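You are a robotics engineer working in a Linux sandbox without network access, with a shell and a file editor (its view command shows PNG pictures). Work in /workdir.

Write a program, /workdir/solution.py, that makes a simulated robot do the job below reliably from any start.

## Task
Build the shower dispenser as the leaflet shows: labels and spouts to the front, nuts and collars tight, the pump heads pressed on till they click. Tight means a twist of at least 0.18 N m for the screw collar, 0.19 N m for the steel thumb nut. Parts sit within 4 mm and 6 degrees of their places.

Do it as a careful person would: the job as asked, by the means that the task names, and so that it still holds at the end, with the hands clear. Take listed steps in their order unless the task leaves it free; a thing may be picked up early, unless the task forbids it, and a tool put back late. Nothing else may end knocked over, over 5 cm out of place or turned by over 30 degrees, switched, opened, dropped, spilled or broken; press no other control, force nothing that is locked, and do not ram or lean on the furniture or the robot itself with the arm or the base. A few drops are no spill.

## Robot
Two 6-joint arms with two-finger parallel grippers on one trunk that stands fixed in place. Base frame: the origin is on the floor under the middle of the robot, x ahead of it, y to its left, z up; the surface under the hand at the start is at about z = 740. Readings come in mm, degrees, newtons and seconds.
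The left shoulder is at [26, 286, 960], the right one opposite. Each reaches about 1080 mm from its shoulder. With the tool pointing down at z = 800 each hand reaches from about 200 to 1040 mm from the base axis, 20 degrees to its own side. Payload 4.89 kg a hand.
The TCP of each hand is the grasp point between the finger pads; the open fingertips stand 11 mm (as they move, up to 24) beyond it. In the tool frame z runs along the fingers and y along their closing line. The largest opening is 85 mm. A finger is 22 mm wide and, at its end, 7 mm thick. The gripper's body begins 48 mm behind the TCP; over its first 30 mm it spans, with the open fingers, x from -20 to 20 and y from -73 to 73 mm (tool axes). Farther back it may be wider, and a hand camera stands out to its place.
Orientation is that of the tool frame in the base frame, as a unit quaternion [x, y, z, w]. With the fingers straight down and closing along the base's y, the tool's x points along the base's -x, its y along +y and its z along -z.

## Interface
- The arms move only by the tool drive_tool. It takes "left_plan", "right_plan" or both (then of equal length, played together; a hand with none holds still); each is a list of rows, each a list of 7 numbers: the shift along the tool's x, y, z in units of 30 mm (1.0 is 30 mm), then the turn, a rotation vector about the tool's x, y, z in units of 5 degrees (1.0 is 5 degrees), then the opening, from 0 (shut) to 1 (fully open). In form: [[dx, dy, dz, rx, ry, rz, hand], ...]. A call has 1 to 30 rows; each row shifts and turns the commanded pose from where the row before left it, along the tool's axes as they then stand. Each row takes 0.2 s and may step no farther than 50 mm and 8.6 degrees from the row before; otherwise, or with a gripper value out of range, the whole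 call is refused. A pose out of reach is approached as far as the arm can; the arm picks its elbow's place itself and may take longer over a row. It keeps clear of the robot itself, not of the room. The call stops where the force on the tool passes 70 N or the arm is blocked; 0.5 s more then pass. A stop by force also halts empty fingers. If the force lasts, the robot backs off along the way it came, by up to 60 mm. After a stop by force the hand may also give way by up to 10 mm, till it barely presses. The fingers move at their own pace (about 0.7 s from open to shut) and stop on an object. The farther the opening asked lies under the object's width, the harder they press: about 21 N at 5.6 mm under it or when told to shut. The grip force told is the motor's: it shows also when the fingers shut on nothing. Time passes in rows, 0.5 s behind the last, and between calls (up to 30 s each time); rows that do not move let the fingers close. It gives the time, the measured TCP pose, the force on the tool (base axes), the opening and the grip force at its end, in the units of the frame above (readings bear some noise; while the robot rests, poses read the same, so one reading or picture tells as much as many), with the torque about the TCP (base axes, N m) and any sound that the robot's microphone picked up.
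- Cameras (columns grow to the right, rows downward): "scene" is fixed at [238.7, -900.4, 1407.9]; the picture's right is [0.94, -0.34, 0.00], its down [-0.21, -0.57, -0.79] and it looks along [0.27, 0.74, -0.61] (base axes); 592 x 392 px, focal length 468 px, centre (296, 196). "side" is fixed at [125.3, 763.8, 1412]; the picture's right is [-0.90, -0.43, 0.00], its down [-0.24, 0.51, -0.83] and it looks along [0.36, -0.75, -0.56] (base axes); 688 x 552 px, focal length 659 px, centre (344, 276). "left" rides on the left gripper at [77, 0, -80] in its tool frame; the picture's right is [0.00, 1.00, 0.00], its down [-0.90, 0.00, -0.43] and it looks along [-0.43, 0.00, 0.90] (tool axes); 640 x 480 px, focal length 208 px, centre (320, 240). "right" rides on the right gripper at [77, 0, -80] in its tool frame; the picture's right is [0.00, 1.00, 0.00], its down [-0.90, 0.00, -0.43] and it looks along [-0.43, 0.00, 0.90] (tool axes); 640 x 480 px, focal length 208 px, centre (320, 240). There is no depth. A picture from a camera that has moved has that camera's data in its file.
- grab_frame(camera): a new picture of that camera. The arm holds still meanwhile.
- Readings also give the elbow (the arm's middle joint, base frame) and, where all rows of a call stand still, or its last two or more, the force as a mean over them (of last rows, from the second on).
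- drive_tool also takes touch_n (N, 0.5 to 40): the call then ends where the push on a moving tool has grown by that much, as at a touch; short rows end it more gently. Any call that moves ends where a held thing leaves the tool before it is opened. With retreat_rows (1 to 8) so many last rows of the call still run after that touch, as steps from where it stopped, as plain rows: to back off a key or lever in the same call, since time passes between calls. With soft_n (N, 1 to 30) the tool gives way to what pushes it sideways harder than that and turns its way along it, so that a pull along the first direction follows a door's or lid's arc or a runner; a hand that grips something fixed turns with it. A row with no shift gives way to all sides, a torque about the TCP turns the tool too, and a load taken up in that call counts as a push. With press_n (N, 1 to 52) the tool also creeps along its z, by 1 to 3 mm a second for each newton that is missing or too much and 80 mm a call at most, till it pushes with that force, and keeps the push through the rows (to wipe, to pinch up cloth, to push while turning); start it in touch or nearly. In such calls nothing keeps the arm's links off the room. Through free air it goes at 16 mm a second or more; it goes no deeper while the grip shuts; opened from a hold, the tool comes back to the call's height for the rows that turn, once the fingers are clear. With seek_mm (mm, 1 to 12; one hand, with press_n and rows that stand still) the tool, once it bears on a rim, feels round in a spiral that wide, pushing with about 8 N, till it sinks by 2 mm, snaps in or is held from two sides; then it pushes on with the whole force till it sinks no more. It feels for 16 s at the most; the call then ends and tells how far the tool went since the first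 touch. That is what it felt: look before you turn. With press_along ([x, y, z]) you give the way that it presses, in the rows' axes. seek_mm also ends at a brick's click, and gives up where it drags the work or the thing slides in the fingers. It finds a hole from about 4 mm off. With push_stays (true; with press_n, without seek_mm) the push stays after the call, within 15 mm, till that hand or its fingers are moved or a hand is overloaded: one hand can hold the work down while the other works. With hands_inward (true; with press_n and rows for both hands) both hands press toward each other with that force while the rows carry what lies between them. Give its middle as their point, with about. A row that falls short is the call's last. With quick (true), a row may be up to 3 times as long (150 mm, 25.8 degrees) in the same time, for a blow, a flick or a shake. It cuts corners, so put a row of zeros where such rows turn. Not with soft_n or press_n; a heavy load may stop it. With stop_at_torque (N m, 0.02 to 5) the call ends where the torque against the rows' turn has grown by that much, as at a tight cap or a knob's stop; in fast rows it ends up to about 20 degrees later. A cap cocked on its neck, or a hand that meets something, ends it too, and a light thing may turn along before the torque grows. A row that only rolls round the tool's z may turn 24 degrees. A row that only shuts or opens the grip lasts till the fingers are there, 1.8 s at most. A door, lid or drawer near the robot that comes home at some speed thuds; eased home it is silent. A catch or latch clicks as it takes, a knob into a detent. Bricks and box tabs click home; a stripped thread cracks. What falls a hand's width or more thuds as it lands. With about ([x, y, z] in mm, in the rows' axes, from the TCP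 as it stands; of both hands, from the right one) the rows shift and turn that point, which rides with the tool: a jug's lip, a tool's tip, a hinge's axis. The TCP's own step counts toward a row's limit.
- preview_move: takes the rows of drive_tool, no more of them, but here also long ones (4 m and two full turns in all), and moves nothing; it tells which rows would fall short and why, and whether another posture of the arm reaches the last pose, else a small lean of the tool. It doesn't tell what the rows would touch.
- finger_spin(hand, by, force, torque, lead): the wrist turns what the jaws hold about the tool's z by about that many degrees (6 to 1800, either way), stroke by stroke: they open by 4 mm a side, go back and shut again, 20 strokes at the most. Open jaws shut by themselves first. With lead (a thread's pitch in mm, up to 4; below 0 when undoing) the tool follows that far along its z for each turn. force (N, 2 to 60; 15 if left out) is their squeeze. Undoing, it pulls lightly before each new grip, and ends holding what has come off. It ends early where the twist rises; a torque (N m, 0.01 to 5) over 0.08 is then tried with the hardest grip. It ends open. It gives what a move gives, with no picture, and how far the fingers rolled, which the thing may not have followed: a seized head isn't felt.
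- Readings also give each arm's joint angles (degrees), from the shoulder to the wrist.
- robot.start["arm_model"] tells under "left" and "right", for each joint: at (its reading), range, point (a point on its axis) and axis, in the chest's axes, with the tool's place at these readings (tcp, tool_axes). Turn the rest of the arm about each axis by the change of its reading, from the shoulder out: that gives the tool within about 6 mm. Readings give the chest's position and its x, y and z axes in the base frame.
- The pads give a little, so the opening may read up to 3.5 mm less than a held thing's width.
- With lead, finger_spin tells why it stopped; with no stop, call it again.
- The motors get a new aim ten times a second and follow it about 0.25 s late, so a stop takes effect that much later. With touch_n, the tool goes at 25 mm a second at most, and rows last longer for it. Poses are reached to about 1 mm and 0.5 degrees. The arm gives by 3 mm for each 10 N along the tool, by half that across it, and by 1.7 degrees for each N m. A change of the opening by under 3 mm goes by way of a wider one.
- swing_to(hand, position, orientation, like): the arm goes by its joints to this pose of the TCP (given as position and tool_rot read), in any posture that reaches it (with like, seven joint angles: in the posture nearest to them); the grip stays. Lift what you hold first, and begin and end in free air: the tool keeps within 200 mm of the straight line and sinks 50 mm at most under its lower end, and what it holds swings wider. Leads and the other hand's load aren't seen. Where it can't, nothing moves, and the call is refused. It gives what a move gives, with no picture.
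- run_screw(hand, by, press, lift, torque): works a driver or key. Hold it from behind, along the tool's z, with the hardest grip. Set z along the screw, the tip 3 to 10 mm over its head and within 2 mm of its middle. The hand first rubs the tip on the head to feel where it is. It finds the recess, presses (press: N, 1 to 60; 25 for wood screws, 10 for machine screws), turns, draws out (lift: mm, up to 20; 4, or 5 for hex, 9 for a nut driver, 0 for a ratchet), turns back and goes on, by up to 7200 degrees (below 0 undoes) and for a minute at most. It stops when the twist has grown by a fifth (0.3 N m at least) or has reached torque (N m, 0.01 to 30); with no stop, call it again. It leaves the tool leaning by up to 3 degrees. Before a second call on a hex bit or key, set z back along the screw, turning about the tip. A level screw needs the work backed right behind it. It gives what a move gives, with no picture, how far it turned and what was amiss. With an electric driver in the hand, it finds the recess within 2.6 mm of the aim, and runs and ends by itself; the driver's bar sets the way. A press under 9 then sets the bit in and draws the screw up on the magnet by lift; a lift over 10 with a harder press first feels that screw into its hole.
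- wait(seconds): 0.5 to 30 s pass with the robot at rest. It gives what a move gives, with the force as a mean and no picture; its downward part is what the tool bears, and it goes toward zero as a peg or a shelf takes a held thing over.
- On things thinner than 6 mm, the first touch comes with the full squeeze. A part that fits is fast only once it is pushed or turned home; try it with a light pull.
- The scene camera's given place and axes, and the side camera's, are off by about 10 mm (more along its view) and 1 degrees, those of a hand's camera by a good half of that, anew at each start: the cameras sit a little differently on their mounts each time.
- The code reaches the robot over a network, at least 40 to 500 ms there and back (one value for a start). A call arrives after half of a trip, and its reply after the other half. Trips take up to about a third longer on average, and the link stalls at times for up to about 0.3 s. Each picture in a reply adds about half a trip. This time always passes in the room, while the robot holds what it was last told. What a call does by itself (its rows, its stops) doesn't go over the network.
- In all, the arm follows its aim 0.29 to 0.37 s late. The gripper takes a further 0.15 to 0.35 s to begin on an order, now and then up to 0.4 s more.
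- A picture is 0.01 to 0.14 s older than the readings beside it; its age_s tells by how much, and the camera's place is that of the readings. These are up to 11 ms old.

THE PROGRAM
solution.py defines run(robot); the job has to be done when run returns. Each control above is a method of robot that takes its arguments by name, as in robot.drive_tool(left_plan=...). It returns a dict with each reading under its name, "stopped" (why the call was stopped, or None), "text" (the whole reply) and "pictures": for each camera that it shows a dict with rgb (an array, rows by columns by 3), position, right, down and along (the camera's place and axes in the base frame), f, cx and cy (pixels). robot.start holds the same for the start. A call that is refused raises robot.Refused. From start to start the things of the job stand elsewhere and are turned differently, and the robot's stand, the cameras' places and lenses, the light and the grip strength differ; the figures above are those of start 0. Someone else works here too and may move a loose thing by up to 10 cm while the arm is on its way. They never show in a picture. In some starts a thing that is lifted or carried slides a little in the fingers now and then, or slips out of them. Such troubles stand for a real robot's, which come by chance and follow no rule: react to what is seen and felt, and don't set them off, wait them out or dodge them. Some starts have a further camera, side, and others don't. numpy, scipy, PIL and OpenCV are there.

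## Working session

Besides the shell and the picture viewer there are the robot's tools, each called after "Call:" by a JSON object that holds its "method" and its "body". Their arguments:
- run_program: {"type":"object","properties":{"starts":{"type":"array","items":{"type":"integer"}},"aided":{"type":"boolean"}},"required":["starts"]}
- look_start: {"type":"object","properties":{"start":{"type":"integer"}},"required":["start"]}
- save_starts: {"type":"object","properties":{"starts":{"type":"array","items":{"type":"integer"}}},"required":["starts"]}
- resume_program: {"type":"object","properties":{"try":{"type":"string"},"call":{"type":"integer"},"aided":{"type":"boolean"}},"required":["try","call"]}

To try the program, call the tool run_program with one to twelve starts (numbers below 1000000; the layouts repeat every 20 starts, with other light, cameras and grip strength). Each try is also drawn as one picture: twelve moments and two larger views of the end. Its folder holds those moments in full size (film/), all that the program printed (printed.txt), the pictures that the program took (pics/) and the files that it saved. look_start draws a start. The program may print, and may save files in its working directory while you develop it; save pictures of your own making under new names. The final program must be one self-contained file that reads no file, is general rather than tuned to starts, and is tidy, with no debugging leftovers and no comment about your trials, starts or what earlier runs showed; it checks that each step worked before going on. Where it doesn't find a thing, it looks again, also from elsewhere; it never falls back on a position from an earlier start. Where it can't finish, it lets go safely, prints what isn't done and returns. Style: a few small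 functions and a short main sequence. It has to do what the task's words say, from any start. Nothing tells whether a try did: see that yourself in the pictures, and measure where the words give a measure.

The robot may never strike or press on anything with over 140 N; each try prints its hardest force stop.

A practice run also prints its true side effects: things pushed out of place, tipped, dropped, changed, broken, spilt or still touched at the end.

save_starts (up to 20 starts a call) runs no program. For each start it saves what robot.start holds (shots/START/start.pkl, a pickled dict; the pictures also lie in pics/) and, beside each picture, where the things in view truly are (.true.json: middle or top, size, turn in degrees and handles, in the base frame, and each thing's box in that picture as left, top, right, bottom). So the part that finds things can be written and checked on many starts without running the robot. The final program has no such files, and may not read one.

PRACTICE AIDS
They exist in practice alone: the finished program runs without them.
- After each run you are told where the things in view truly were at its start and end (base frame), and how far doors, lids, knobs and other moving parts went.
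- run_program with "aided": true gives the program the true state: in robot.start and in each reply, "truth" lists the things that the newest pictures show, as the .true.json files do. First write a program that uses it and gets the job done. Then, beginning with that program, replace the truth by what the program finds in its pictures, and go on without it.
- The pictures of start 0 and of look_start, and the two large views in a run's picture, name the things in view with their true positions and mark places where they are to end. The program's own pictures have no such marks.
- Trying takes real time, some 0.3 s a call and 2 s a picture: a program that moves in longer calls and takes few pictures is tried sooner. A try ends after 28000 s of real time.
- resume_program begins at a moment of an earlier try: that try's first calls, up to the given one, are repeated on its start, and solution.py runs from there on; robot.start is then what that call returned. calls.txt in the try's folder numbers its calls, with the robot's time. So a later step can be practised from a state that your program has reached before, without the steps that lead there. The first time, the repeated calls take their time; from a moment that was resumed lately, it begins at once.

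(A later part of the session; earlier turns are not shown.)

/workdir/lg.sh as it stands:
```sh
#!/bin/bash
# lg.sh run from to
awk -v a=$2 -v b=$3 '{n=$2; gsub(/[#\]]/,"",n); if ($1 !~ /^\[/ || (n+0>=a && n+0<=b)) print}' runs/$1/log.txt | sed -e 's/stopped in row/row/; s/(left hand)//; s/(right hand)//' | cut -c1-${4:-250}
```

Call:
{"method": "run_program", "body": {"starts": [145,149,153,151,154,155], "aided": true}}

```text
start 145: the program ran to its end; ended at 425 s after 265 calls; force stops 0; side effects: none; picture: runs/025_start145/film.png
truly, at the start (base frame, mm): dispenser bracket middle [631.0, 147.0, 799.0], turned 90.0 degrees; orange shampoo bottle middle [754.0, 522.0, 796.0], turned -159.0 degrees; pump middle [699.0, -140.0, 809.0], turned -90.0 degrees; cream conditioner bottle middle [737.0, 180.0, 796.0], turned 177.0 degrees; pump middle [699.0, -200.0, 809.0], turned -90.0 degrees; green body wash bottle middle [939.0, 285.0, 796.0], turned -1.0 degrees; pump middle [699.0, -260.0, 809.0], turned -90.0 degrees; lock bar middle [564.0, 100.0, 756.0], turned -90.0 degrees; screw collar middle [552.0, -114.0, 749.0], turned -3.0 degrees; pump head middle [628.0, 349.0, 750.0], turned -96.0 degrees; screw collar middle [633.0, -58.0, 749.0], turned -112.0 degrees; pump head middle [526.0, 295.0, 750.0], turned -58.0 degrees; screw collar middle [552.0, -326.0, 749.0], turned 78.0 degrees; pump head middle [671.0, 487.0, 750.0], turned -112.0 degrees; steel thumb nut middle [743.0, 348.0, 747.0], turned -33.0 degrees; steel thumb nut middle [681.0, 426.0, 747.0], turned -117.0 degrees
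truly, at the end (base frame, mm): dispenser bracket middle [656.0, 147.0, 799.0], turned 90.0 degrees; orange shampoo bottle middle [657.0, 68.0, 804.0], turned 88.0 degrees; pump middle [699.0, -140.0, 809.0], turned -90.0 degrees; cream conditioner bottle middle [657.0, 146.0, 804.0], turned 90.0 degrees; pump middle [699.0, -200.0, 809.0], turned -90.0 degrees; green body wash bottle middle [658.0, 224.0, 804.0], turned 91.0 degrees; pump middle [699.0, -260.0, 809.0], turned -90.0 degrees; lock bar middle [564.0, 100.0, 756.0], turned -90.0 degrees; screw collar middle [552.0, -114.0, 749.0], turned -3.0 degrees; pump head middle [628.0, 349.0, 750.0], turned -96.0 degrees; screw collar middle [633.0, -58.0, 749.0], turned -112.0 degrees; pump head middle [526.0, 295.0, 750.0], turned -58.0 degrees; screw collar middle [552.0, -326.0, 749.0], turned 78.0 degrees; pump head middle [671.0, 487.0, 750.0], turned -112.0 degrees; steel thumb nut middle [743.0, 348.0, 747.0], turned -33.0 degrees; steel thumb nut middle [681.0, 426.0, 747.0], turned -117.0 degrees
Trouble: no hand can get at the bar.
Trouble: no hand can get at the bar.
Trouble: no hand can get at the bar.
Trouble: no hand can get at the bar.
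Trouble: no hand can get at the bar.
Trouble: no hand can get at the bar.
Trouble: no hand can get at the bar.
Trouble: no hand can get at the bar.
The dispenser is not finished: a bar could not be fitted. Fitted so far: bottle, bottle, bottle.

start 149: the program ran to its end; ended at 1395 s after 653 calls; force stops 0; side effects: none; picture: runs/025_start149/film.png
truly, at the start (base frame, mm): dispenser bracket middle [608.0, -40.0, 799.0], turned -87.0 degrees; orange shampoo bottle middle [614.0, 201.0, 796.0], turned 0.0 degrees; pump middle [649.0, -240.0, 809.0], turned -90.0 degrees; cream conditioner bottle middle [732.0, 125.0, 796.0], turned -64.0 degrees; pump middle [649.0, -300.0, 809.0], turned -90.0 degrees; green body wash bottle middle [527.0, 486.0, 796.0], turned -166.0 degrees; pump middle [649.0, -360.0, 809.0], turned -90.0 degrees; lock bar middle [514.0, 0.0, 756.0], turned -90.0 degrees; screw collar middle [450.0, -126.0, 749.0], turned -86.0 degrees; pump head middle [499.0, 199.0, 750.0], turned -109.0 degrees; screw collar middle [551.0, -280.0, 749.0], turned -51.0 degrees; pump head middle [511.0, 258.0, 750.0], turned -66.0 degrees; screw collar middle [482.0, -352.0, 749.0], turned -130.0 degrees; pump head middle [620.0, 431.0, 750.0], turned 116.0 degrees; steel thumb nut middle [651.0, 291.0, 747.0], turned 48.0 degrees; steel thumb nut middle [711.0, 230.0, 747.0], turned -111.0 degrees
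truly, at the end (base frame, mm): dispenser bracket middle [622.0, -40.0, 799.0], turned -86.0 degrees; orange shampoo bottle middle [615.0, 38.0, 804.0], turned -86.0 degrees; pump middle [625.0, -118.0, 830.0], turned -74.0 degrees; cream conditioner bottle middle [620.0, -40.0, 804.0], turned -86.0 degrees; pump middle [615.0, 37.0, 830.0], turned -50.0 degrees; green body wash bottle middle [625.0, -118.0, 804.0], turned -84.0 degrees; pump middle [620.0, -40.0, 830.0], turned -61.0 degrees; lock bar middle [620.0, -39.0, 837.0], turned -86.0 degrees; screw collar middle [625.0, -118.0, 857.0], turned -97.0 degrees; pump head middle [613.0, -119.0, 891.0], turned -85.0 degrees; screw collar middle [620.0, -40.0, 857.0], turned -46.0 degrees; pump head middle [608.0, -41.0, 891.0], turned -86.0 degrees; screw collar middle [615.0, 38.0, 857.0], turned -95.0 degrees; pump head middle [603.0, 36.0, 891.0], turned -86.0 degrees; steel thumb nut middle [629.0, -176.0, 848.0], turned -33.0 degrees; steel thumb nut middle [611.0, 97.0, 848.0], turned -153.0 degrees
The dispenser is built.

start 153: the program ran to its end; ended at 1623 s after 692 calls; force stops 0; side effects: none; picture: runs/025_start153/film.png
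truly, at the start (base frame, mm): dispenser bracket middle [510.0, -34.0, 799.0], turned -83.0 degrees; orange shampoo bottle middle [387.0, 419.0, 796.0], turned -13.0 degrees; pump middle [549.0, -290.0, 809.0], turned -90.0 degrees; cream conditioner bottle middle [570.0, 411.0, 796.0], turned 165.0 degrees; pump middle [549.0, -350.0, 809.0], turned -90.0 degrees; green body wash bottle middle [621.0, 147.0, 796.0], turned 83.0 degrees; pump middle [549.0, -410.0, 809.0], turned -90.0 degrees; lock bar middle [414.0, -50.0, 756.0], turned -90.0 degrees; screw collar middle [431.0, -248.0, 749.0], turned -84.0 degrees; pump head middle [517.0, 249.0, 750.0], turned -106.0 degrees; screw collar middle [381.0, -339.0, 749.0], turned -117.0 degrees; pump head middle [378.0, 219.0, 750.0], turned -135.0 degrees; screw collar middle [447.0, -422.0, 749.0], turned -30.0 degrees; pump head middle [435.0, 325.0, 750.0], turned -49.0 degrees; steel thumb nut middle [466.0, 200.0, 747.0], turned 81.0 degrees; steel thumb nut middle [566.0, 324.0, 747.0], turned -116.0 degrees
truly, at the end (base frame, mm): dispenser bracket middle [517.0, -34.0, 799.0], turned -82.0 degrees; orange shampoo bottle middle [504.0, 44.0, 804.0], turned -82.0 degrees; pump middle [515.0, -35.0, 830.0], turned -60.0 degrees; cream conditioner bottle middle [515.0, -34.0, 804.0], turned -82.0 degrees; pump middle [505.0, 43.0, 830.0], turned -42.0 degrees; green body wash bottle middle [525.0, -112.0, 804.0], turned -82.0 degrees; pump middle [525.0, -111.0, 830.0], turned -55.0 degrees; lock bar middle [515.0, -35.0, 837.0], turned -83.0 degrees; screw collar middle [515.0, -34.0, 857.0], turned -82.0 degrees; pump head middle [514.0, -113.0, 891.0], turned -82.0 degrees; screw collar middle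 [504.0, 44.0, 857.0], turned -82.0 degrees; pump head middle [504.0, -36.0, 891.0], turned -82.0 degrees; screw collar middle [525.0, -112.0, 857.0], turned -8.0 degrees; pump head middle [493.0, 42.0, 891.0], turned -82.0 degrees; steel thumb nut middle [534.0, -170.0, 848.0], turned 31.0 degrees; steel thumb nut middle [497.0, 102.0, 848.0], turned -169.0 degrees
Trouble: the head has moved.
The dispenser is built.

start 151: the program ran to its end; ended at 2189 s after 844 calls; force stops 0; side effects: none; picture: runs/025_start151/film.png
truly, at the start (base frame, mm): dispenser bracket middle [788.0, 58.0, 799.0], turned 84.0 degrees; orange shampoo bottle middle [719.0, 423.0, 796.0], turned 59.0 degrees; pump middle [749.0, -240.0, 809.0], turned -90.0 degrees; cream conditioner bottle middle [884.0, 355.0, 796.0], turned 138.0 degrees; pump middle [749.0, -300.0, 809.0], turned -90.0 degrees; green body wash bottle middle [768.0, 304.0, 796.0], turned 12.0 degrees; pump middle [749.0, -360.0, 809.0], turned -90.0 degrees; lock bar middle [614.0, 0.0, 756.0], turned -90.0 degrees; screw collar middle [673.0, -112.0, 749.0], turned -81.0 degrees; pump head middle [688.0, 164.0, 750.0], turned 178.0 degrees; screw collar middle [559.0, -282.0, 749.0], turned 149.0 degrees; pump head middle [570.0, 227.0, 750.0], turned -118.0 degrees; screw collar middle [664.0, -308.0, 749.0], turned -51.0 degrees; pump head middle [694.0, 345.0, 750.0], turned -100.0 degrees; steel thumb nut middle [667.0, 287.0, 747.0], turned -92.0 degrees; steel thumb nut middle [794.0, 380.0, 747.0], turned -113.0 degrees
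truly, at the end (base frame, mm): dispenser bracket middle [788.0, 58.0, 799.0], turned 84.0 degrees; orange shampoo bottle middle [782.0, -21.0, 804.0], turned 84.0 degrees; pump middle [790.0, 57.0, 830.0], turned -67.0 degrees; cream conditioner bottle middle [790.0, 57.0, 804.0], turned 85.0 degrees; pump middle [799.0, 135.0, 830.0], turned 17.0 degrees; green body wash bottle middle [799.0, 134.0, 804.0], turned 85.0 degrees; pump middle [782.0, -20.0, 830.0], turned -54.0 degrees; lock bar middle [789.0, 57.0, 837.0], turned -96.0 degrees; screw collar middle [782.0, -21.0, 857.0], turned -76.0 degrees; pump head middle [801.0, 56.0, 891.0], turned 84.0 degrees; screw collar middle [799.0, 134.0, 857.0], turned 178.0 degrees; pump head middle [810.0, 133.0, 891.0], turned 84.0 degrees; screw collar middle [790.0, 57.0, 857.0], turned -22.0 degrees; pump head middle [793.0, -22.0, 891.0], turned 84.0 degrees; steel thumb nut middle [775.0, -79.0, 848.0], turned -141.0 degrees; steel thumb nut middle [805.0, 194.0, 848.0], turned -148.0 degrees
Trouble: the nut has not run home on its thread.
Trouble: no hand can get at the head.
The dispenser is built.

start 154: the program ran to its end; ended at 1263 s after 820 calls; force stops 0; side effects: none; picture: runs/025_start154/film.png
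truly, at the start (base frame, mm): dispenser bracket middle [560.0, 17.0, 799.0], turned -90.0 degrees; orange shampoo bottle middle [586.0, 228.0, 796.0], turned -34.0 degrees; pump middle [549.0, -190.0, 809.0], turned -90.0 degrees; cream conditioner bottle middle [613.0, 491.0, 796.0], turned -13.0 degrees; pump middle [549.0, -250.0, 809.0], turned -90.0 degrees; green body wash bottle middle [665.0, 171.0, 796.0], turned -173.0 degrees; pump middle [549.0, -310.0, 809.0], turned -90.0 degrees; lock bar middle [414.0, 50.0, 756.0], turned -90.0 degrees; screw collar middle [411.0, -158.0, 749.0], turned -81.0 degrees; pump head middle [491.0, 250.0, 750.0], turned -88.0 degrees; screw collar middle [471.0, -261.0, 749.0], turned 137.0 degrees; pump head middle [525.0, 404.0, 750.0], turned -122.0 degrees; screw collar middle [389.0, -213.0, 749.0], turned -73.0 degrees; pump head middle [367.0, 434.0, 750.0], turned 154.0 degrees; steel thumb nut middle [618.0, 310.0, 747.0], turned -62.0 degrees; steel thumb nut middle [483.0, 328.0, 747.0], turned -74.0 degrees
truly, at the end (base frame, mm): dispenser bracket middle [560.0, 17.0, 799.0], turned -90.0 degrees; orange shampoo bottle middle [558.0, 95.0, 804.0], turned -90.0 degrees; pump middle [549.0, -190.0, 809.0], turned -90.0 degrees; cream conditioner bottle middle [558.0, 17.0, 804.0], turned -89.0 degrees; pump middle [549.0, -250.0, 809.0], turned -90.0 degrees; green body wash bottle middle [657.0, -17.0, 765.0], turned 10.0 degrees; pump middle [549.0, -310.0, 809.0], turned -90.0 degrees; lock bar middle [414.0, 50.0, 756.0], turned -90.0 degrees; screw collar middle [411.0, -158.0, 749.0], turned -81.0 degrees; pump head middle [491.0, 250.0, 750.0], turned -88.0 degrees; screw collar middle [471.0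, -261.0, 749.0], turned 137.0 degrees; pump head middle [525.0, 404.0, 750.0], turned -122.0 degrees; screw collar middle [389.0, -213.0, 749.0], turned -73.0 degrees; pump head middle [367.0, 434.0, 750.0], turned 154.0 degrees; steel thumb nut middle [618.0, 310.0, 747.0], turned -62.0 degrees; steel thumb nut middle [483.0, 328.0, 747.0], turned -74.0 degrees
Trouble: the bottle has left the fingers.
Trouble: a bottle is not to be found.
Trouble: a bottle is not to be found.
Trouble: a bottle is not to be found.
Trouble: a bottle is not to be found.
Trouble: a bottle is not to be found.
Trouble: a bottle is not to be found.
Trouble: a bottle is not to be found.
The dispenser is not finished: a bottle could not be fitted. Fitted so far: bottle, bottle.

start 155: the program ran to its end; ended at 636 s after 302 calls; force stops 0; side effects: none; picture: runs/025_start155/film.png
truly, at the start (base frame, mm): dispenser bracket middle [587.0, -43.0, 799.0], turned 96.0 degrees; orange shampoo bottle middle [629.0, 443.0, 796.0], turned -154.0 degrees; pump middle [599.0, -240.0, 809.0], turned -90.0 degrees; cream conditioner bottle middle [838.0, 220.0, 796.0], turned 27.0 degrees; pump middle [599.0, -300.0, 809.0], turned -90.0 degrees; green body wash bottle middle [545.0, 476.0, 796.0], turned -179.0 degrees; pump middle [599.0, -360.0, 809.0], turned -90.0 degrees; lock bar middle [464.0, 0.0, 756.0], turned -90.0 degrees; screw collar middle [403.0, -221.0, 749.0], turned -85.0 degrees; pump head middle [588.0, 211.0, 750.0], turned -60.0 degrees; screw collar middle [473.0, -283.0, 749.0], turned 7.0 degrees; pump head middle [445.0, 279.0, 750.0], turned -77.0 degrees; screw collar middle [424.0, -381.0, 749.0], turned -68.0 degrees; pump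 head middle [503.0, 421.0, 750.0], turned -93.0 degrees; steel thumb nut middle [518.0, 220.0, 747.0], turned -73.0 degrees; steel thumb nut middle [571.0, 376.0, 747.0], turned -106.0 degrees
truly, at the end (base frame, mm): dispenser bracket middle [587.0, -43.0, 799.0], turned 96.0 degrees; orange shampoo bottle middle [598.0, -120.0, 804.0], turned 98.0 degrees; pump middle [599.0, -240.0, 809.0], turned -90.0 degrees; cream conditioner bottle middle [588.0, -44.0, 804.0], turned 96.0 degrees; pump middle [599.0, -300.0, 809.0], turned -90.0 degrees; green body wash bottle middle [579.0, 370.0, 779.0], turned -158.0 degrees; pump middle [599.0, -360.0, 809.0], turned -90.0 degrees; lock bar middle [464.0, 0.0, 756.0], turned -90.0 degrees; screw collar middle [403.0, -221.0, 749.0], turned -85.0 degrees; pump head middle [588.0, 211.0, 750.0], turned -60.0 degrees; screw collar middle [473.0, -283.0, 749.0], turned 7.0 degrees; pump head middle [445.0, 279.0, 750.0], turned -77.0 degrees; screw collar middle [424.0, -381.0, 749.0], turned -68.0 degrees; pump head middle [495.0, 412.0, 750.0], turned -107.0 degrees; steel thumb nut middle [518.0, 220.0, 747.0], turned -73.0 degrees; steel thumb nut middle [573.0, 376.0, 747.0], turned -98.0 degrees
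Trouble: the bottle has moved.
Trouble: the bottle has left the fingers.
Trouble: the bottle is not where it was.
Trouble: the bottle is not where it was.
Trouble: the bottle is not where it was.
Trouble: the bottle is not where it was.
Trouble: the bottle is not where it was.
Trouble: the bottle is not where it was.
Trouble: the bottle has moved.
The dispenser is not finished: a bottle could not be fitted. Fitted so far: bottle, bottle.
```

```bash
cd /workdir; ./lg.sh 025_start145 0 75 230 | grep -v "^\S* \S* take_stock"; echo ======; grep -n -B12 -A25 "not run home" runs/025_start151/log.txt | cut -c1-330
```

```text
[36 #22] calibrate right [2.16, -3.44, 0.47, 0.41, -0.49, -0.12] (564.2,100.1,752.0 y-90.0 t0.0)
[82 #46] calibrate left [3.25, -0.01, -5.79, -0.08, 0.08, 0.07] (564.2,100.1,752.0 y-90.0 t0.0)
[82 #46] make_room 
[118 #49] spot_assembly r8 True sc 0.74 q 0.86 (632.9,146.9,740.0 y90.0 t0.0) err[-0.1, -0.1, -0.2] Tyaw 90.0 Ttilt 0
[122 #51]     l  {'touch_n': 8} [633.0, 146.9, 808.8] F [0.7, -0.9, 0.2] w 15.3 
[124 #52]     l  {'touch_n': 8} [632.8, 146.8, 798.1] F [0.3, -0.6, 0.7] w 15.3 
[125 #53]     l  {'touch_n': 8} [632.9, 146.8, 788.4] F [0.5, 0.8, 1.4] w 15.3 
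[127 #54]     l  {'touch_n': 8} [632.6, 146.9, 777.3] F [-0.4, 0.3, 0.2] w 15.3 
[129 #55]     l  {'touch_n': 20} [649.5, 146.2, 777.9] F [0.5, 0.2, -0.3] w 15.3 row 7 : TOUCH
[130 #56]     l  {'touch_n': 20} [654.6, 146.8, 777.2] F [0.3, 0.5, -0.7] w 15.3 row 5 : TOUCH
[134 #59] spot_assembly r8 False sc 0.31 q 0.29 (667.9,146.9,740.0 y90.0 t0.0) err[24.9, -0.1, -0.2] Tyaw 90.0 Ttilt 0
[134 #59] spot_assembly r120 True sc 0.69 q 0.81 (643.0,147.4,740.0 y90.0 t0.0) err[0.0, 0.4, -0.2] Tyaw 90.0 Ttilt 0
[136 #61] spot_assembly r8 True sc 0.73 q 0.78 (643.3,147.5,740.0 y90.0 t0.0) err[0.3, 0.5, -0.2] Tyaw 90.0 Ttilt 0
[140 #63]     l  {'touch_n': 8} [643.0, 148.6, 808.3] F [0.4, -0.7, -0.4] w 14.4 
[142 #64]     l  {'touch_n': 8} [643.3, 147.4, 797.7] F [0.0, 0.4, -0.4] w 14.4 
[143 #65]     l  {'touch_n': 8} [643.5, 148.0, 788.2] F [-0.2, 0.1, -0.4] w 14.4 
[144 #66]     l  {'touch_n': 8} [643.5, 147.3, 778.0] F [0.7, -0.1, 0.2] w 14.4 
[146 #67]     l  {'touch_n': 20} [659.1, 146.8, 778.3] F [0.3, 1.0, -0.3] w 14.4 row 7 : TOUCH
[148 #68]     l  {'touch_n': 20} [662.8, 147.3, 778.2] F [-0.7, 0.6, -0.1] w 14.4 row 5 : TOUCH
[151 #71] spot_assembly r8 False sc 0.44 q 0.36 (668.3,147.5,740.0 y90.0 t0.0) err[17.3, 0.5, -0.2] Tyaw 90.0 Ttilt 0
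[151 #71] spot_assembly r120 True sc 0.72 q 0.82 (650.6,147.4,740.0 y89.9 t0.0) err[-0.4, 0.4, -0.2] Tyaw 90.0 Ttilt 0
[154 #73] spot_assembly r8 True sc 0.74 q 0.75 (651.0,147.6,740.0 y89.9 t0.0) err[0.0, 0.6, -0.2] Tyaw 90.0 Ttilt 0
[158 #75]     l  {'touch_n': 8} [650.6, 147.1, 806.9] F [1.0, 0.2, 0.4] w 15.6 
======
114-[650 #263] spot_assembly r8 True sc 0.73 q 0.64 (789.3,57.0,740.0 y83.8 t0.0) err[-0.7, -0.8, -0.2] Tyaw 84.0 Ttilt 0
115-[653 #265] regard nut slid 0.0 sc 0 q 0.48 w 24.8 in hand [-1.6, -0.1, -0.3] lean x0.1 y-0.2 turn 90.1 (803.0,192.6,887.3 y-96.3 t0.0) err[9.0, -187.5, 147.3] Tyaw -113.0 Ttilt 0
116-[657 #269] regard nut slid 0.0 sc 0 q 0.55 w 24.8 in hand [-1.6, -0.1, -0.3] lean x0.1 y-0.2 turn 90.1 (804.5,193.6,862.3 y-96.3 t0.0) err[10.5, -186.4, 122.3] Tyaw -113.0 Ttilt 0
117-[659 #270]     l  {'touch_n': 5} [803.0, 194.1, 883.7] F [-0.1, 0.1, 0.7] w 24.8 stopped in row 3 (left hand): TOUCH
118-[666 #271]     l  {'press_n': 6, 'seek_mm': 3, 'press_along': [0.0021022929381342356, 0.0018904649424667174, 0.9999960032453649]} [805.9, 194.1, 872.4] F [0.5, 0.1, 0.3] w 24.8 the left tool went since the first touch: [3.1, 0.3, -11.0] | stopped in row 3 (left hand): it sank and bears again, or is held from two sides; the c
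119-[667 #272]     l  {'touch_n': 5} [805.9, 194.1, 872.4] F [0.1, -0.4, 1.3] w 24.8 stopped in row 2 (left hand): TOUCH
120-[667 #272] offer nut rests 5.6 off 3.6
121-[743 #280]     l finger_spin {'hand': 'left', 'force': 15, 'by': 1800, 'torque': 0.3, 'lead': 1} [804.3, 193.8, 872.5] F [0.0, -0.4, -0.3] w 37.3 fingers rolled: 1050.0 | strokes: 7
122-[808 #281]     l finger_spin {'hand': 'left', 'force': 15, 'by': 1800, 'torque': 0.3, 'lead': 1} [804.7, 192.6, 873.5] F [-0.8, -0.5, -0.6] w 37.3 fingers rolled: 900.0 | strokes: 6
123-[874 #282]     l finger_spin {'hand': 'left', 'force': 15, 'by': 1470.0000000000002, 'torque': 0.3, 'lead': 1} [804.5, 193.1, 873.2] F [0.5, -0.5, 0.2] w 37.3 fingers rolled: 900.0 | strokes: 6
124-[926 #283]     l finger_spin {'hand': 'left', 'force': 15, 'by': 570.0000000000002, 'torque': 0.3, 'lead': 1} [804.2, 192.9, 873.7] F [-0.1, 0.7, 0.2] w 37.3 fingers rolled: 570.0 | strokes: 5
125-[935 #284]     l finger_spin {'hand': 'left', 'force': 15, 'by': -1800, 'torque': 0.6, 'lead': -1} [805.2, 193.3, 879.5] F [0.0, -0.1, -0.4] w 24.8 fingers rolled: -150.0 | strokes: 2 | stopped: it has come off its thread and is still held
126:[935 #284] PRINT Trouble: the nut has not run home on its thread.
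127-[935 #284] recover 
128-[947 #289] regard nut slid 0.0 sc 0 q 0.16 w 24.8 in hand [0.0, -0.0, -0.0] lean x-0.0 y-0.0 turn 0.0 (711.4,343.0,785.9 y-96.6 t0.8) err[-82.6, -37.0, 45.9] Tyaw -113.0 Ttilt 0
129-[950 #292] regard nut slid 0.0 sc 0 q 0.19 w 24.8 in hand [0.0, 0.0, -0.0] lean x0.0 y-0.0 turn 0.0 (709.6,343.0,761.5 y-97.0 t0.5) err[-84.4, -36.9, 21.5] Tyaw -113.0 Ttilt 0
130-[952 #293]     l  {'touch_n': 5} [710.3, 342.2, 776.4] F [0.3, 0.4, -0.1] w 24.8 
131-[954 #294]     l  {'touch_n': 5} [710.2, 342.1, 771.0] F [0.0, -0.3, 0.9] w 24.8 stopped in row 4 (left hand): TOUCH
132-[954 #294] offer nut rests 4.9 off 0.8
133-[962 #298] find nut
134-[965 #300] spot nut r140 True sc 0.68 q 1.0 (793.0,379.6,740.0 y-96.0 t0.0) err[-1.0, -0.4, -0.0] Tyaw -113.0 Ttilt 0
135-[968 #302] spot nut r12 True sc 0.6 q 1.0 (793.5,379.9,740.0 y-93.8 t0.0) err[-0.5, -0.1, -0.0] Tyaw -113.0 Ttilt 0
136-[968 #302] grasp left (0.0,0.0,26.1 y105.0 t0.0)
137-[970 #304] spot nut r12 True sc 0.76 q 0.95 (793.2,379.8,740.0 y-93.2 t0.0) err[-0.8, -0.2, -0.0] Tyaw -113.0 Ttilt 0
138-[974 #306]     l  {'touch_n': 8} [792.4, 380.8, 766.0] F [0.0, -0.6, -0.5] w 44.0 
139-[979 #310]     l  {'touch_n': 20} [793.6, 379.2, 775.8] F [0.3, 0.1, 0.0] w 24.7 
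140-[985 #315] spot_assembly r8 True sc 0.73 q 0.63 (789.0,57.1,740.0 y83.8 t0.0) err[-1.0, -0.7, -0.2] Tyaw 84.0 Ttilt 0
141-[988 #317] regard nut slid 0.0 sc 0 q 0.71 w 24.7 in hand [-0.4, -0.0, -0.1] lean x-0.2 y-0.0 turn 105.2 (803.2,192.2,887.5 y-111.0 t0.0) err[0.2, 0.2, -0.5] Tyaw -130.0 Ttilt 1
142-[997 #325] regard nut slid 0.0 sc 0 q 0.71 w 24.7 in hand [-0.4, -0.0, -0.1] lean x-0.2 y-0.0 turn 105.2 (803.9,192.8,861.9 y-111.3 t0.4) err[-0.1, -0.2, -0.1] Tyaw -131.0 Ttilt 1
143-[999 #326]     l  {'touch_n': 5} [802.6, 193.6, 876.3] F [-0.1, 0.8, 0.6] w 23.0 
144-[1001 #327]     l  {'touch_n': 5} [803.2, 193.9, 872.6] F [-2.3, 2.3, 1.2] w 23.0 stopped in row 3 (left hand): TOUCH
145-[1001 #327] offer nut rests 5.6 off 0.6
146-[1070 #331]     l finger_spin {'hand': 'left', 'force': 15, 'by': 1800, 'torque': 0.3, 'lead': 1} [805.1, 194.2, 872.0] F [-0.6, -0.3, 0.1] w 35.1 fingers rolled: 1050.0 | strokes: 7
147-[1133 #332]     l finger_spin {'hand': 'left', 'force': 15, 'by': 1800, 'torque': 0.3, 'lead': 1} [804.7, 193.8, 869.2] F [0.2, 0.2, 0.1] w 35.1 fingers rolled: 900.0 | strokes: 6
148-[1170 #333]     l finger_spin {'hand': 'left', 'force': 15, 'by': 1470.0000000000002, 'torque': 0.3, 'lead': 1} [805.2, 194.0, 868.7] F [0.0, 0.4, 0.3] w 35.8 fingers rolled: 238.0 | strokes: 4 | stopped: the twist at the wrist rose to the torque asked for
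149-[1175 #337] spot_assembly r8 True sc 0.7 q 0.62 (789.5,57.5,740.0 y83.8 t0.0) err[-0.5, -0.3, -0.2] Tyaw 84.0 Ttilt 0
150-[1175 #337] confirm nut True sc 0.6 q 0.69 err[-0.7, -0.3, 0.0] Tyaw -148.0 Ttilt 0 yaw 83.8
151-[1175 #337] install ==== pump grey (748.6,-300.3,748.0 y-101.7 t0.0) -> (78.0, 29) (797.9,135.0,769.0 y83.8 t0.0)
```

```bash
cd /workdir && grep -B14 -A12 "no hand can" runs/025_start151/log.txt | cut -c1-220; echo =====; grep -B14 -A22 "head has moved" runs/025_start153/log.txt | cut -c1-220
```

```text
[2013 #732] spot_assembly r8 True sc 0.61 q 0.73 (789.9,57.4,740.0 y83.7 t0.0) err[-0.1, -0.3, -0.2] Tyaw 84.0 Ttilt 0
[2016 #734] regard head slid 0.0 sc 0 q 0.91 w 24.3 in hand [-0.4, -0.2, 1.3] lean x-0.0 y-0.1 turn -59.7 (788.9,58.7,920.1 y83.8 t0.9) err[-0.4, 0.5, -0.3] Tyaw 84.0 Ttilt 0
[2020 #738] regard head slid 0.0 sc 0 q 0.84 w 24.3 in hand [-0.4, -0.2, 1.3] lean x-0.0 y-0.1 turn -59.7 (790.1,57.7,894.6 y83.8 t0.7) err[-0.3, -0.5, -0.8] Tyaw 84.0 Ttilt 0
[2022 #739]     l  {'touch_n': 5} [788.9, 57.2, 913.8] F [-0.7, -0.1, -1.1] w 24.3 stopped in row 4 (left hand): TOUCH
[2022 #739] offer head rests 4.9 off 0.4
[2026 #741] grasp left (0.0,0.0,26.6 y-59.7 t0.0)
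[2028 #743] spot head r12 True sc 0.69 q 0.78 (789.5,57.1,886.0 y83.5 t0.0) err[0.2, -0.2, -0.4] Tyaw 84.0 Ttilt 0
[2032 #745]     l  {'touch_n': 8} [790.4, 56.2, 914.7] F [0.4, 0.0, -0.3] w 44.4 
[2039 #750]     l  {'touch_n': 19} [789.6, 57.4, 907.4] F [-0.8, 0.3, 14.3] w 24.5 heard: snap
[2044 #754] spot_assembly r8 True sc 0.58 q 0.75 (789.9,56.9,740.0 y83.6 t0.0) err[-0.1, -0.8, -0.2] Tyaw 84.0 Ttilt 0
[2044 #754] confirm head True sc 0.75 q 0.85 err[0.6, -0.4, -0.4] Tyaw 84.0 Ttilt 0 yaw 83.6
[2044 #754] install ==== head grey (940.2,-14.6,740.0 y157.3 t0.0) -> (-78.0, 141) (781.3,-20.6,881.0 y83.6 t0.0)
[2058 #760] spot head r12 True sc 0.29 q 0.42 (941.5,-14.4,740.0 y163.1 t0.0) err[143.9, -59.2, -141.4] Tyaw 84.0 Ttilt 0
[2058 #760] relay 
[2058 #760] PRINT Trouble: no hand can get at the head.
[2058 #760] recover 
[2061 #762] find head
[2063 #764] spot head r140 False sc 0.38 q None (941.5,-14.4,740.0 y163.1 t0.0) err[143.9, -59.2, -141.4] Tyaw 84.0 Ttilt 0
[2066 #766] spot head r140 False sc 0.39 q None (941.5,-14.4,740.0 y163.1 t0.0) err[143.9, -59.2, -141.4] Tyaw 84.0 Ttilt 0
[2071 #768] spot head r140 False sc 0.35 q 0.3 (941.5,-14.4,740.0 y163.1 t0.0) err[143.9, -59.2, -141.4] Tyaw 84.0 Ttilt 0
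[2113 #795] spot head r(650, 375) True sc 0.46 q 0.91 (708.8,337.4,740.0 y138.8 t0.0) err[-0.5, -0.8, -0.4] Tyaw 139.0 Ttilt 0
[2120 #798] spot head r12 True sc 0.64 q 0.94 (709.3,337.6,740.0 y139.5 t0.0) err[-0.1, -0.5, -0.4] Tyaw 139.0 Ttilt 0
[2120 #798] grasp left (0.0,0.0,26.6 y-105.0 t0.0)
[2122 #800] spot head r12 True sc 0.7 q 0.86 (708.7,337.6,740.0 y138.9 t0.0) err[-0.6, -0.6, -0.4] Tyaw 139.0 Ttilt 0
[2127 #802]     l  {'touch_n': 8} [708.5, 339.0, 767.4] F [-1.0, 0.3, 0.4] w 44.6 
[2133 #807]     l  {'touch_n': 20} [707.8, 336.8, 776.7] F [-0.7, 0.2, -0.4] w 24.3 
[2141 #812] spot_assembly r8 True sc 0.6 q 0.71 (789.9,57.1,740.0 y83.7 t0.0) err[-0.1, -0.7, -0.2] Tyaw 84.0 Ttilt 0
=====
[1452 #572] regard head slid 0.0 sc 0 q 0.65 w 24.1 in hand [0.5, -0.1, 0.1] lean x0.3 y-0.3 turn 60.0 (504.8,41.4,918.2 y-82.3 t0.0) err[0.2, -0.2, -1.2] Tyaw -83.0 Ttilt 0
[1456 #576] regard head slid 0.0 sc 0 q 0.72 w 24.1 in hand [0.5, -0.1, 0.1] lean x0.3 y-0.3 turn 60.0 (504.8,43.4,895.5 y-82.3 t0.0) err[0.2, -0.2, -0.9] Tyaw -83.0 Ttilt 0
[1458 #577]     l  {'touch_n': 5} [505.3, 43.8, 912.2] F [0.1, -0.2, -2.0] w 24.1 stopped in row 5 (left hand): TOUCH
[1458 #577] offer head rests 4.5 off 0.9
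[1462 #579] grasp left (0.0,0.0,26.6 y60.0 t0.0)
[1464 #581] spot head r12 True sc 0.61 q 0.88 (504.2,43.8,886.0 y-82.8 t0.0) err[-0.4, 0.3, 0.6] Tyaw -82.0 Ttilt 0
[1467 #583]     l  {'touch_n': 8} [503.7, 42.4, 913.6] F [0.0, 0.3, 0.3] w 44.3 
[1474 #588]     l  {'touch_n': 19} [504.4, 43.3, 907.9] F [-1.2, 0.9, 16.4] w 24.3 heard: snap
[1479 #592] spot_assembly r8 True sc 0.55 q 0.71 (514.6,-34.2,740.0 y-82.4 t0.0) err[-0.4, 0.0, -0.2] Tyaw -82.0 Ttilt 0
[1479 #592] confirm head True sc 0.59 q 0.84 err[-0.3, -0.5, -0.4] Tyaw -82.0 Ttilt 0 yaw -82.4
[1479 #592] install ==== head grey (386.6,209.9,740.0 y-134.3 t0.0) -> (0.0, 141) (514.6,-34.2,881.0 y-82.4 t0.0)
[1484 #595] spot head r12 True sc 0.72 q 0.89 (386.7,210.1,740.0 y-134.0 t0.0) err[0.3, -0.8, -0.4] Tyaw -135.0 Ttilt 0
[1484 #595] grasp left (0.0,0.0,26.6 y90.0 t0.0)
[1487 #597] spot head r12 False sc 0.0 q None (386.7,210.1,740.0 y-134.0 t0.0) err[8.3, -70.8, -0.4] Tyaw -135.0 Ttilt 0
[1487 #597] PRINT Trouble: the head has moved.
[1487 #597] recover 
[1491 #599] find head
[1493 #601] spot head r140 True sc 0.66 q 0.87 (377.1,287.7,740.0 y-134.6 t0.0) err[-0.3, -0.1, -0.4] Tyaw -135.0 Ttilt 0
[1496 #603] spot head r12 True sc 0.72 q 0.9 (376.7,287.3,740.0 y-134.9 t0.0) err[-0.5, -0.4, -0.4] Tyaw -135.0 Ttilt 0
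[1496 #603] spot head r12 True sc 0.55 q 0.91 (528.0,245.8,740.0 y-105.5 t0.0) err[-0.3, -0.1, -0.4] Tyaw -106.0 Ttilt 0
[1496 #603] grasp left (0.0,0.0,26.6 y90.0 t0.0)
[1499 #605] spot head r12 True sc 0.76 q 0.85 (376.7,287.6,740.0 y-135.5 t0.0) err[-0.5, -0.1, -0.4] Tyaw -135.0 Ttilt 0
[1503 #607]     l  {'touch_n': 8} [376.7, 288.6, 767.4] F [-0.3, -0.4, -1.2] w 43.9 
[1508 #611]     l  {'touch_n': 20} [376.8, 287.6, 777.5] F [0.4, -0.2, 0.1] w 24.6 
[1517 #617] spot_assembly r8 True sc 0.54 q 0.7 (514.8,-34.3,740.0 y-82.4 t0.0) err[-0.3, -0.1, -0.2] Tyaw -82.0 Ttilt 0
[1519 #619] regard head slid 0.0 sc 0 q 0.63 w 24.6 in hand [0.1, -0.4, -0.2] lean x-0.1 y-0.1 turn 89.8 (515.1,-34.8,919.8 y-82.0 t1.0) err[0.5, -0.4, -0.6] Tyaw -82.0 Ttilt 0
[1528 #627] regard head slid 0.0 sc 0 q 0.64 w 24.6 in hand [0.1, -0.4, -0.2] lean x-0.1 y-0.1 turn 89.8 (514.2,-34.7,895.7 y-82.5 t0.7) err[-0.4, -0.3, -0.7] Tyaw -82.0 Ttilt 0
[1531 #628]     l  {'touch_n': 5} [514.5, -34.1, 912.5] F [0.2, 0.3, -1.8] w 24.6 stopped in row 5 (left hand): TOUCH
[1531 #628] offer head rests 5.1 off 0.5
[1534 #630] grasp left (0.0,0.0,26.6 y89.8 t0.0)
[1535 #632] spot head r12 True sc 0.56 q 0.85 (514.0,-34.1,886.0 y-81.9 t0.0) err[-0.6, 0.3, -0.4] Tyaw -82.0 Ttilt 0
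[1540 #635]     l  {'touch_n': 8} [513.4, -33.0, 913.0] F [-0.1, 1.2, 0.6] w 44.1 
[1548 #641]     l  {'touch_n': 19} [514.5, -34.6, 908.2] F [-2.8, 2.2, 18.1] w 25.0 heard: snap
[1553 #645] spot_assembly r8 True sc 0.52 q 0.71 (515.0,-34.2,740.0 y-82.3 t0.0) err[-0.0, 0.1, -0.2] Tyaw -82.0 Ttilt 0
[1553 #645] confirm head True sc 0.56 q 0.85 err[-0.6, 0.2, -0.4] Tyaw -82.0 Ttilt 0 yaw -82.3
[1553 #645] install ==== head grey (528.0,245.8,740.0 y-105.5 t0.0) -> (78.0, 141) (525.5,-111.5,881.0 y-82.3 t0.0)
[1559 #648] spot head r12 True sc 0.73 q 0.96 (528.2,245.8,740.0 y-105.7 t0.0) err[-0.1, -0.0, -0.4] Tyaw -106.0 Ttilt 0
```

```bash
cd /workdir && for s in 154 155; do grep -B9 -A14 "left the fingers" runs/025_start$s/log.txt | cut -c1-220; echo ====; done; grep "take_stock" runs/025_start151/log.txt | cut -c1-900; grep -A8 "==== nut" runs/025_start151/log.txt | cut -c1-200
```

```text
[291 #160] regard bottle slid 2.5 sc 0 q 0.63 w 50.0 in hand [-0.1, -0.9, -3.2] lean x0.1 y0.0 turn -178.1 (559.8,-62.2,774.4 y-91.4 t0.0) err[0.8, 0.1, 2.7] Tyaw -89.0 Ttilt 0
[299 #168] regard bottle slid 0.1 sc 0 q 0.60 w 50.0 in hand [-0.1, -0.9, -3.2] lean x0.1 y0.0 turn -178.3 (558.0,-61.4,771.7 y-89.6 t0.0) err[1.0, -0.2, 3.0] Tyaw -88.0 Ttilt 0
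[301 #169]     r  {'touch_n': 5} [557.7, -61.3, 841.4] F [0.3, -2.2, 0.7] w 50.0 
[303 #170]     r  {'touch_n': 5} [558.3, -60.7, 832.6] F [1.2, -0.3, 1.0] w 50.0 stopped in row 4 (right hand): TOUCH
[309 #171]     r  {'press_n': 6, 'seek_mm': 3, 'press_along': [-0.004269594388533091, 0.00132987366200211, 0.9999900009499103]} [560.0, -61.8, 833.1] F [-0.3, 0.5, 1.0] w 50.0 the right tool went since the first touch: [
[310 #172]     r  {'touch_n': 5} [559.8, -61.7, 833.1] F [0.1, 0.6, 0.9] w 50.0 stopped in row 2 (right hand): TOUCH
[310 #172] offer bottle rests 3.6 off 1.2
[318 #177] spot_assembly r8 True sc 0.78 q 0.63 (557.8,17.5,740.0 y-89.7 t0.0) err[-0.2, 0.5, -0.2] Tyaw -90.0 Ttilt 0
[322 #179]     r  {} [600.2, -19.1, 965.7] F [0.5, 0.1, 0.5] w 0.0 heard: thud | stopped in row 8 (right hand): the held thing left the tool; the commanded pose is now the measured one
[322 #179] PRINT Trouble: the bottle has left the fingers.
[322 #179] recover 
[322 #179] find bottle
[323 #181] spot bottle r140 False sc 0.18 q None (600.9,-19.7,740.0 y-138.0 t0.0) err[42.9, -36.7, -7.8] Tyaw -89.0 Ttilt 0
[325 #183] spot bottle r140 False sc 0.16 q None (600.9,-19.7,740.0 y-138.0 t0.0) err[42.9, -36.7, -7.8] Tyaw -89.0 Ttilt 0
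[328 #186] spot bottle r140 False sc 0.17 q None (600.9,-19.7,740.0 y-138.0 t0.0) err[42.9, -36.7, -7.8] Tyaw -89.0 Ttilt 0
[362 #212] spot bottle r(650, 375) False sc 0.12 q None (675.0,0.0,740.0 y-90.0 t0.0) err[18.0, 17.0, 31.2] Tyaw 10.0 Ttilt 90
[402 #240] spot bottle r(650, 375) False sc 0.08 q None (675.0,0.0,740.0 y-90.0 t0.0) err[18.0, 17.0, 31.2] Tyaw 10.0 Ttilt 90
[443 #268] spot bottle r(650, 375) False sc 0.16 q None (675.0,0.0,740.0 y-90.0 t0.0) err[18.0, 17.0, 31.2] Tyaw 10.0 Ttilt 90
[443 #268] PRINT Trouble: a bottle is not to be found.
[443 #268] recover 
[443 #268] find bottle
[456 #274] spot bottle r140 False sc 0.29 q 0.17 (675.0,0.0,740.0 y-90.0 t0.0) err[18.0, 17.0, 31.2] Tyaw 10.0 Ttilt 90
[458 #276] spot bottle r140 False sc 0.26 q 0.18 (675.0,0.0,740.0 y-90.0 t0.0) err[18.0, 17.0, 31.2] Tyaw 10.0 Ttilt 90
[462 #279] spot bottle r140 False sc 0.19 q None (675.0,0.0,740.0 y-90.0 t0.0) err[18.0, 17.0, 31.2] Tyaw 10.0 Ttilt 90
====
[452 #201] spot bottle r12 True sc 0.58 q 0.75 (545.1,476.5,740.0 y-90.7 t0.0) err[0.1, 0.5, 0.2] Tyaw -179.0 Ttilt 0
[452 #201] print_on 0 0.0022795447665425986
[457 #203] spot bottle r12 True sc 0.52 q 0.81 (545.5,476.6,740.0 y-89.4 t0.0) err[0.5, 0.6, 0.2] Tyaw -179.0 Ttilt 0
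[457 #203] print_on 270 0.2382787365806828
[457 #203] grasp left (0.0,0.0,84.6 y180.0 t0.0)
[461 #205] spot bottle r12 True sc 0.58 q 0.68 (545.4,476.8,740.0 y179.3 t0.0) err[0.4, 0.8, 0.2] Tyaw -179.0 Ttilt 0
[468 #207]     l  {'touch_n': 8} [545.0, 476.2, 825.1] F [0.6, 0.5, 0.9] w 72.3 
[476 #212]     l  {'touch_n': 20} [545.9, 476.8, 833.8] F [0.2, 0.2, -0.9] w 50.2 
[480 #214]     l  {} [545.1, 477.4, 969.5] F [-0.2, 0.1, -0.7] w 0.0 stopped in row 3 (left hand): the held thing left the tool; the commanded pose is now the measured one
[480 #214] PRINT Trouble: the bottle has left the fingers.
[480 #214] recover 
[480 #214] find bottle
[482 #216] spot bottle r140 True sc 0.29 q 0.46 (558.2,401.6,740.0 y-157.6 t0.0) err[-20.8, 31.6, 17.2] Tyaw -158.0 Ttilt 90
[488 #219] spot_assembly r8 True sc 0.81 q 0.7 (588.3,-43.0,740.0 y96.3 t0.0) err[-0.7, -0.2, -0.2] Tyaw 96.0 Ttilt 0
[496 #223] spot bottle r12 False sc 0.22 q 0.26 (558.2,401.6,740.0 y-157.6 t0.0) err[-20.8, 31.6, 17.2] Tyaw -158.0 Ttilt 90
[496 #223] spot bottle r120 False sc 0.29 q 0.27 (558.2,401.6,740.0 y-157.6 t0.0) err[-20.8, 31.6, 17.2] Tyaw -158.0 Ttilt 90
[496 #223] PRINT Trouble: the bottle is not where it was.
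[496 #223] recover 
[500 #225] find bottle
[502 #227] spot bottle r140 True sc 0.24 q 0.33 (568.5,370.8,740.0 y-154.8 t0.0) err[-10.5, 0.8, 17.2] Tyaw -158.0 Ttilt 90
[508 #230] spot_assembly r8 True sc 0.81 q 0.71 (588.5,-43.0,740.0 y96.3 t0.0) err[-0.5, -0.2, -0.2] Tyaw 96.0 Ttilt 0
[515 #233] spot bottle r12 False sc 0.19 q 0.29 (568.5,370.8,740.0 y-154.8 t0.0) err[-10.5, 0.8, 17.2] Tyaw -158.0 Ttilt 90
[515 #233] spot bottle r120 True sc 0.25 q 0.33 (567.8,365.6,740.0 y-155.3 t0.0) err[-11.2, -4.4, 17.2] Tyaw -158.0 Ttilt 90
[518 #235] spot bottle r12 False sc 0.17 q 0.3 (567.8,365.6,740.0 y-155.3 t0.0) err[-11.2, -4.4, 17.2] Tyaw -158.0 Ttilt 90
====
[97 #50] take_stock bar(613.8,-0.5,752.0 y-90.0 t0.0) rest(613.8,-0.5,740.0 y-90.0 t0.0) leaflet(937.7,22.6,740.0 y-102.9 t0.0) rack(747.9,-299.5,740.0 y-90.0 t0.0) bracket(789.9,57.1,740.0 y83.9 t0.0) bottle(719.2,422.8,740.0 y-122.0 t0.0) bottle(884.1,354.7,740.0 y-131.3 t0.0) bottle(768.6,303.6,740.0 y-77.8 t0.0) pump(748.6,-240.6,748.0 y-88.9 t0.0) pump(748.8,-360.2,748.0 y-87.7 t0.0) pump(748.6,-300.3,748.0 y-101.7 t0.0) collar(558.9,-282.9,740.0 y-94.1 t0.0) collar(672.9,-112.8,740.0 y-86.6 t0.0) collar(663.9,-308.0,740.0 y-90.8 t0.0) nut(666.7,286.0,740.0 y-88.7 t0.0) nut(706.3,341.9,740.0 y-89.4 t0.0) head(579.8,220.5,740.0 y-117.7 t0.0) head(687.2,151.7,740.0 y177.8 t0.0) head(940.2,-14.6,740.0 y157.3 t0.0)
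[394 #200] install ==== nut grey (666.7,286.1,740.0 y-84.3 t0.0) -> (-137.0, 101) (774.7,-79.3,841.0 y83.8 t0.0)
[400 #204] spot nut r12 True sc 0.55 q 0.95 (666.6,286.0,740.0 y-91.8 t0.0) err[-0.4, -1.0, 0.0] Tyaw -92.0 Ttilt 0
[400 #204] spot nut r12 True sc 0.41 q 0.48 (707.5,343.6,740.0 y-86.9 t0.0) err[40.5, 56.6, 0.0] Tyaw -92.0 Ttilt 0
[400 #204] spot head r12 True sc 0.82 q 0.57 (579.6,219.4,740.0 y-116.4 t0.0) err[-0.9, -2.4, -0.4] Tyaw -118.0 Ttilt 0
[400 #204] spot head r12 True sc 0.6 q 0.92 (687.0,151.4,740.0 y177.6 t0.0) err[-0.5, -0.9, -0.4] Tyaw 178.0 Ttilt 0
[400 #204] grasp left (0.0,0.0,26.1 y90.0 t0.0)
[404 #206] spot nut r12 True sc 0.76 q 0.86 (666.4,286.3,740.0 y-91.1 t0.0) err[-0.6, -0.7, 0.0] Tyaw -92.0 Ttilt 0
[409 #209]     l  {'touch_n': 8} [667.5, 288.3, 766.1] F [0.0, 0.3, -0.1] w 44.6 
[415 #213]     l  {'touch_n': 20} [666.0, 286.2, 776.2] F [0.4, 0.0, -0.3] w 24.5 
--
[624 #246] install ==== nut grey (707.5,343.6,740.0 y-86.9 t0.0) -> (137.0, 101) (804.0,193.0,841.0 y83.9 t0.0)
[630 #249] spot nut r12 True sc 0.46 q 0.5 (707.0,342.7,740.0 y-87.6 t0.0) err[-87.0, -37.3, 0.0] Tyaw -113.0 Ttilt 0
[630 #249] spot head r12 True sc 0.74 q 0.79 (579.9,220.4,740.0 y-117.7 t0.0) err[-0.5, -1.1, -0.4] Tyaw -118.0 Ttilt 0
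[630 #249] spot head r12 True sc 0.56 q 0.8 (687.0,151.4,740.0 y178.7 t0.0) err[-0.7, -0.9, -0.4] Tyaw 178.0 Ttilt 0
[630 #249] grasp left (0.0,0.0,26.1 y90.0 t0.0)
[633 #251] spot nut r12 True sc 0.49 q 0.52 (708.8,343.2,740.0 y-96.8 t0.0) err[-85.2, -36.8, 0.0] Tyaw -113.0 Ttilt 0
[637 #253]     l  {'touch_n': 8} [710.5, 344.8, 767.1] F [-0.3, -0.3, -0.6] w 44.1 
[644 #258]     l  {'touch_n': 20} [708.3, 343.3, 775.0] F [-0.5, 0.3, 0.1] w 24.8 
[650 #263] spot_assembly r8 True sc 0.73 q 0.64 (789.3,57.0,740.0 y83.8 t0.0) err[-0.7, -0.8, -0.2] Tyaw 84.0 Ttilt 0
```

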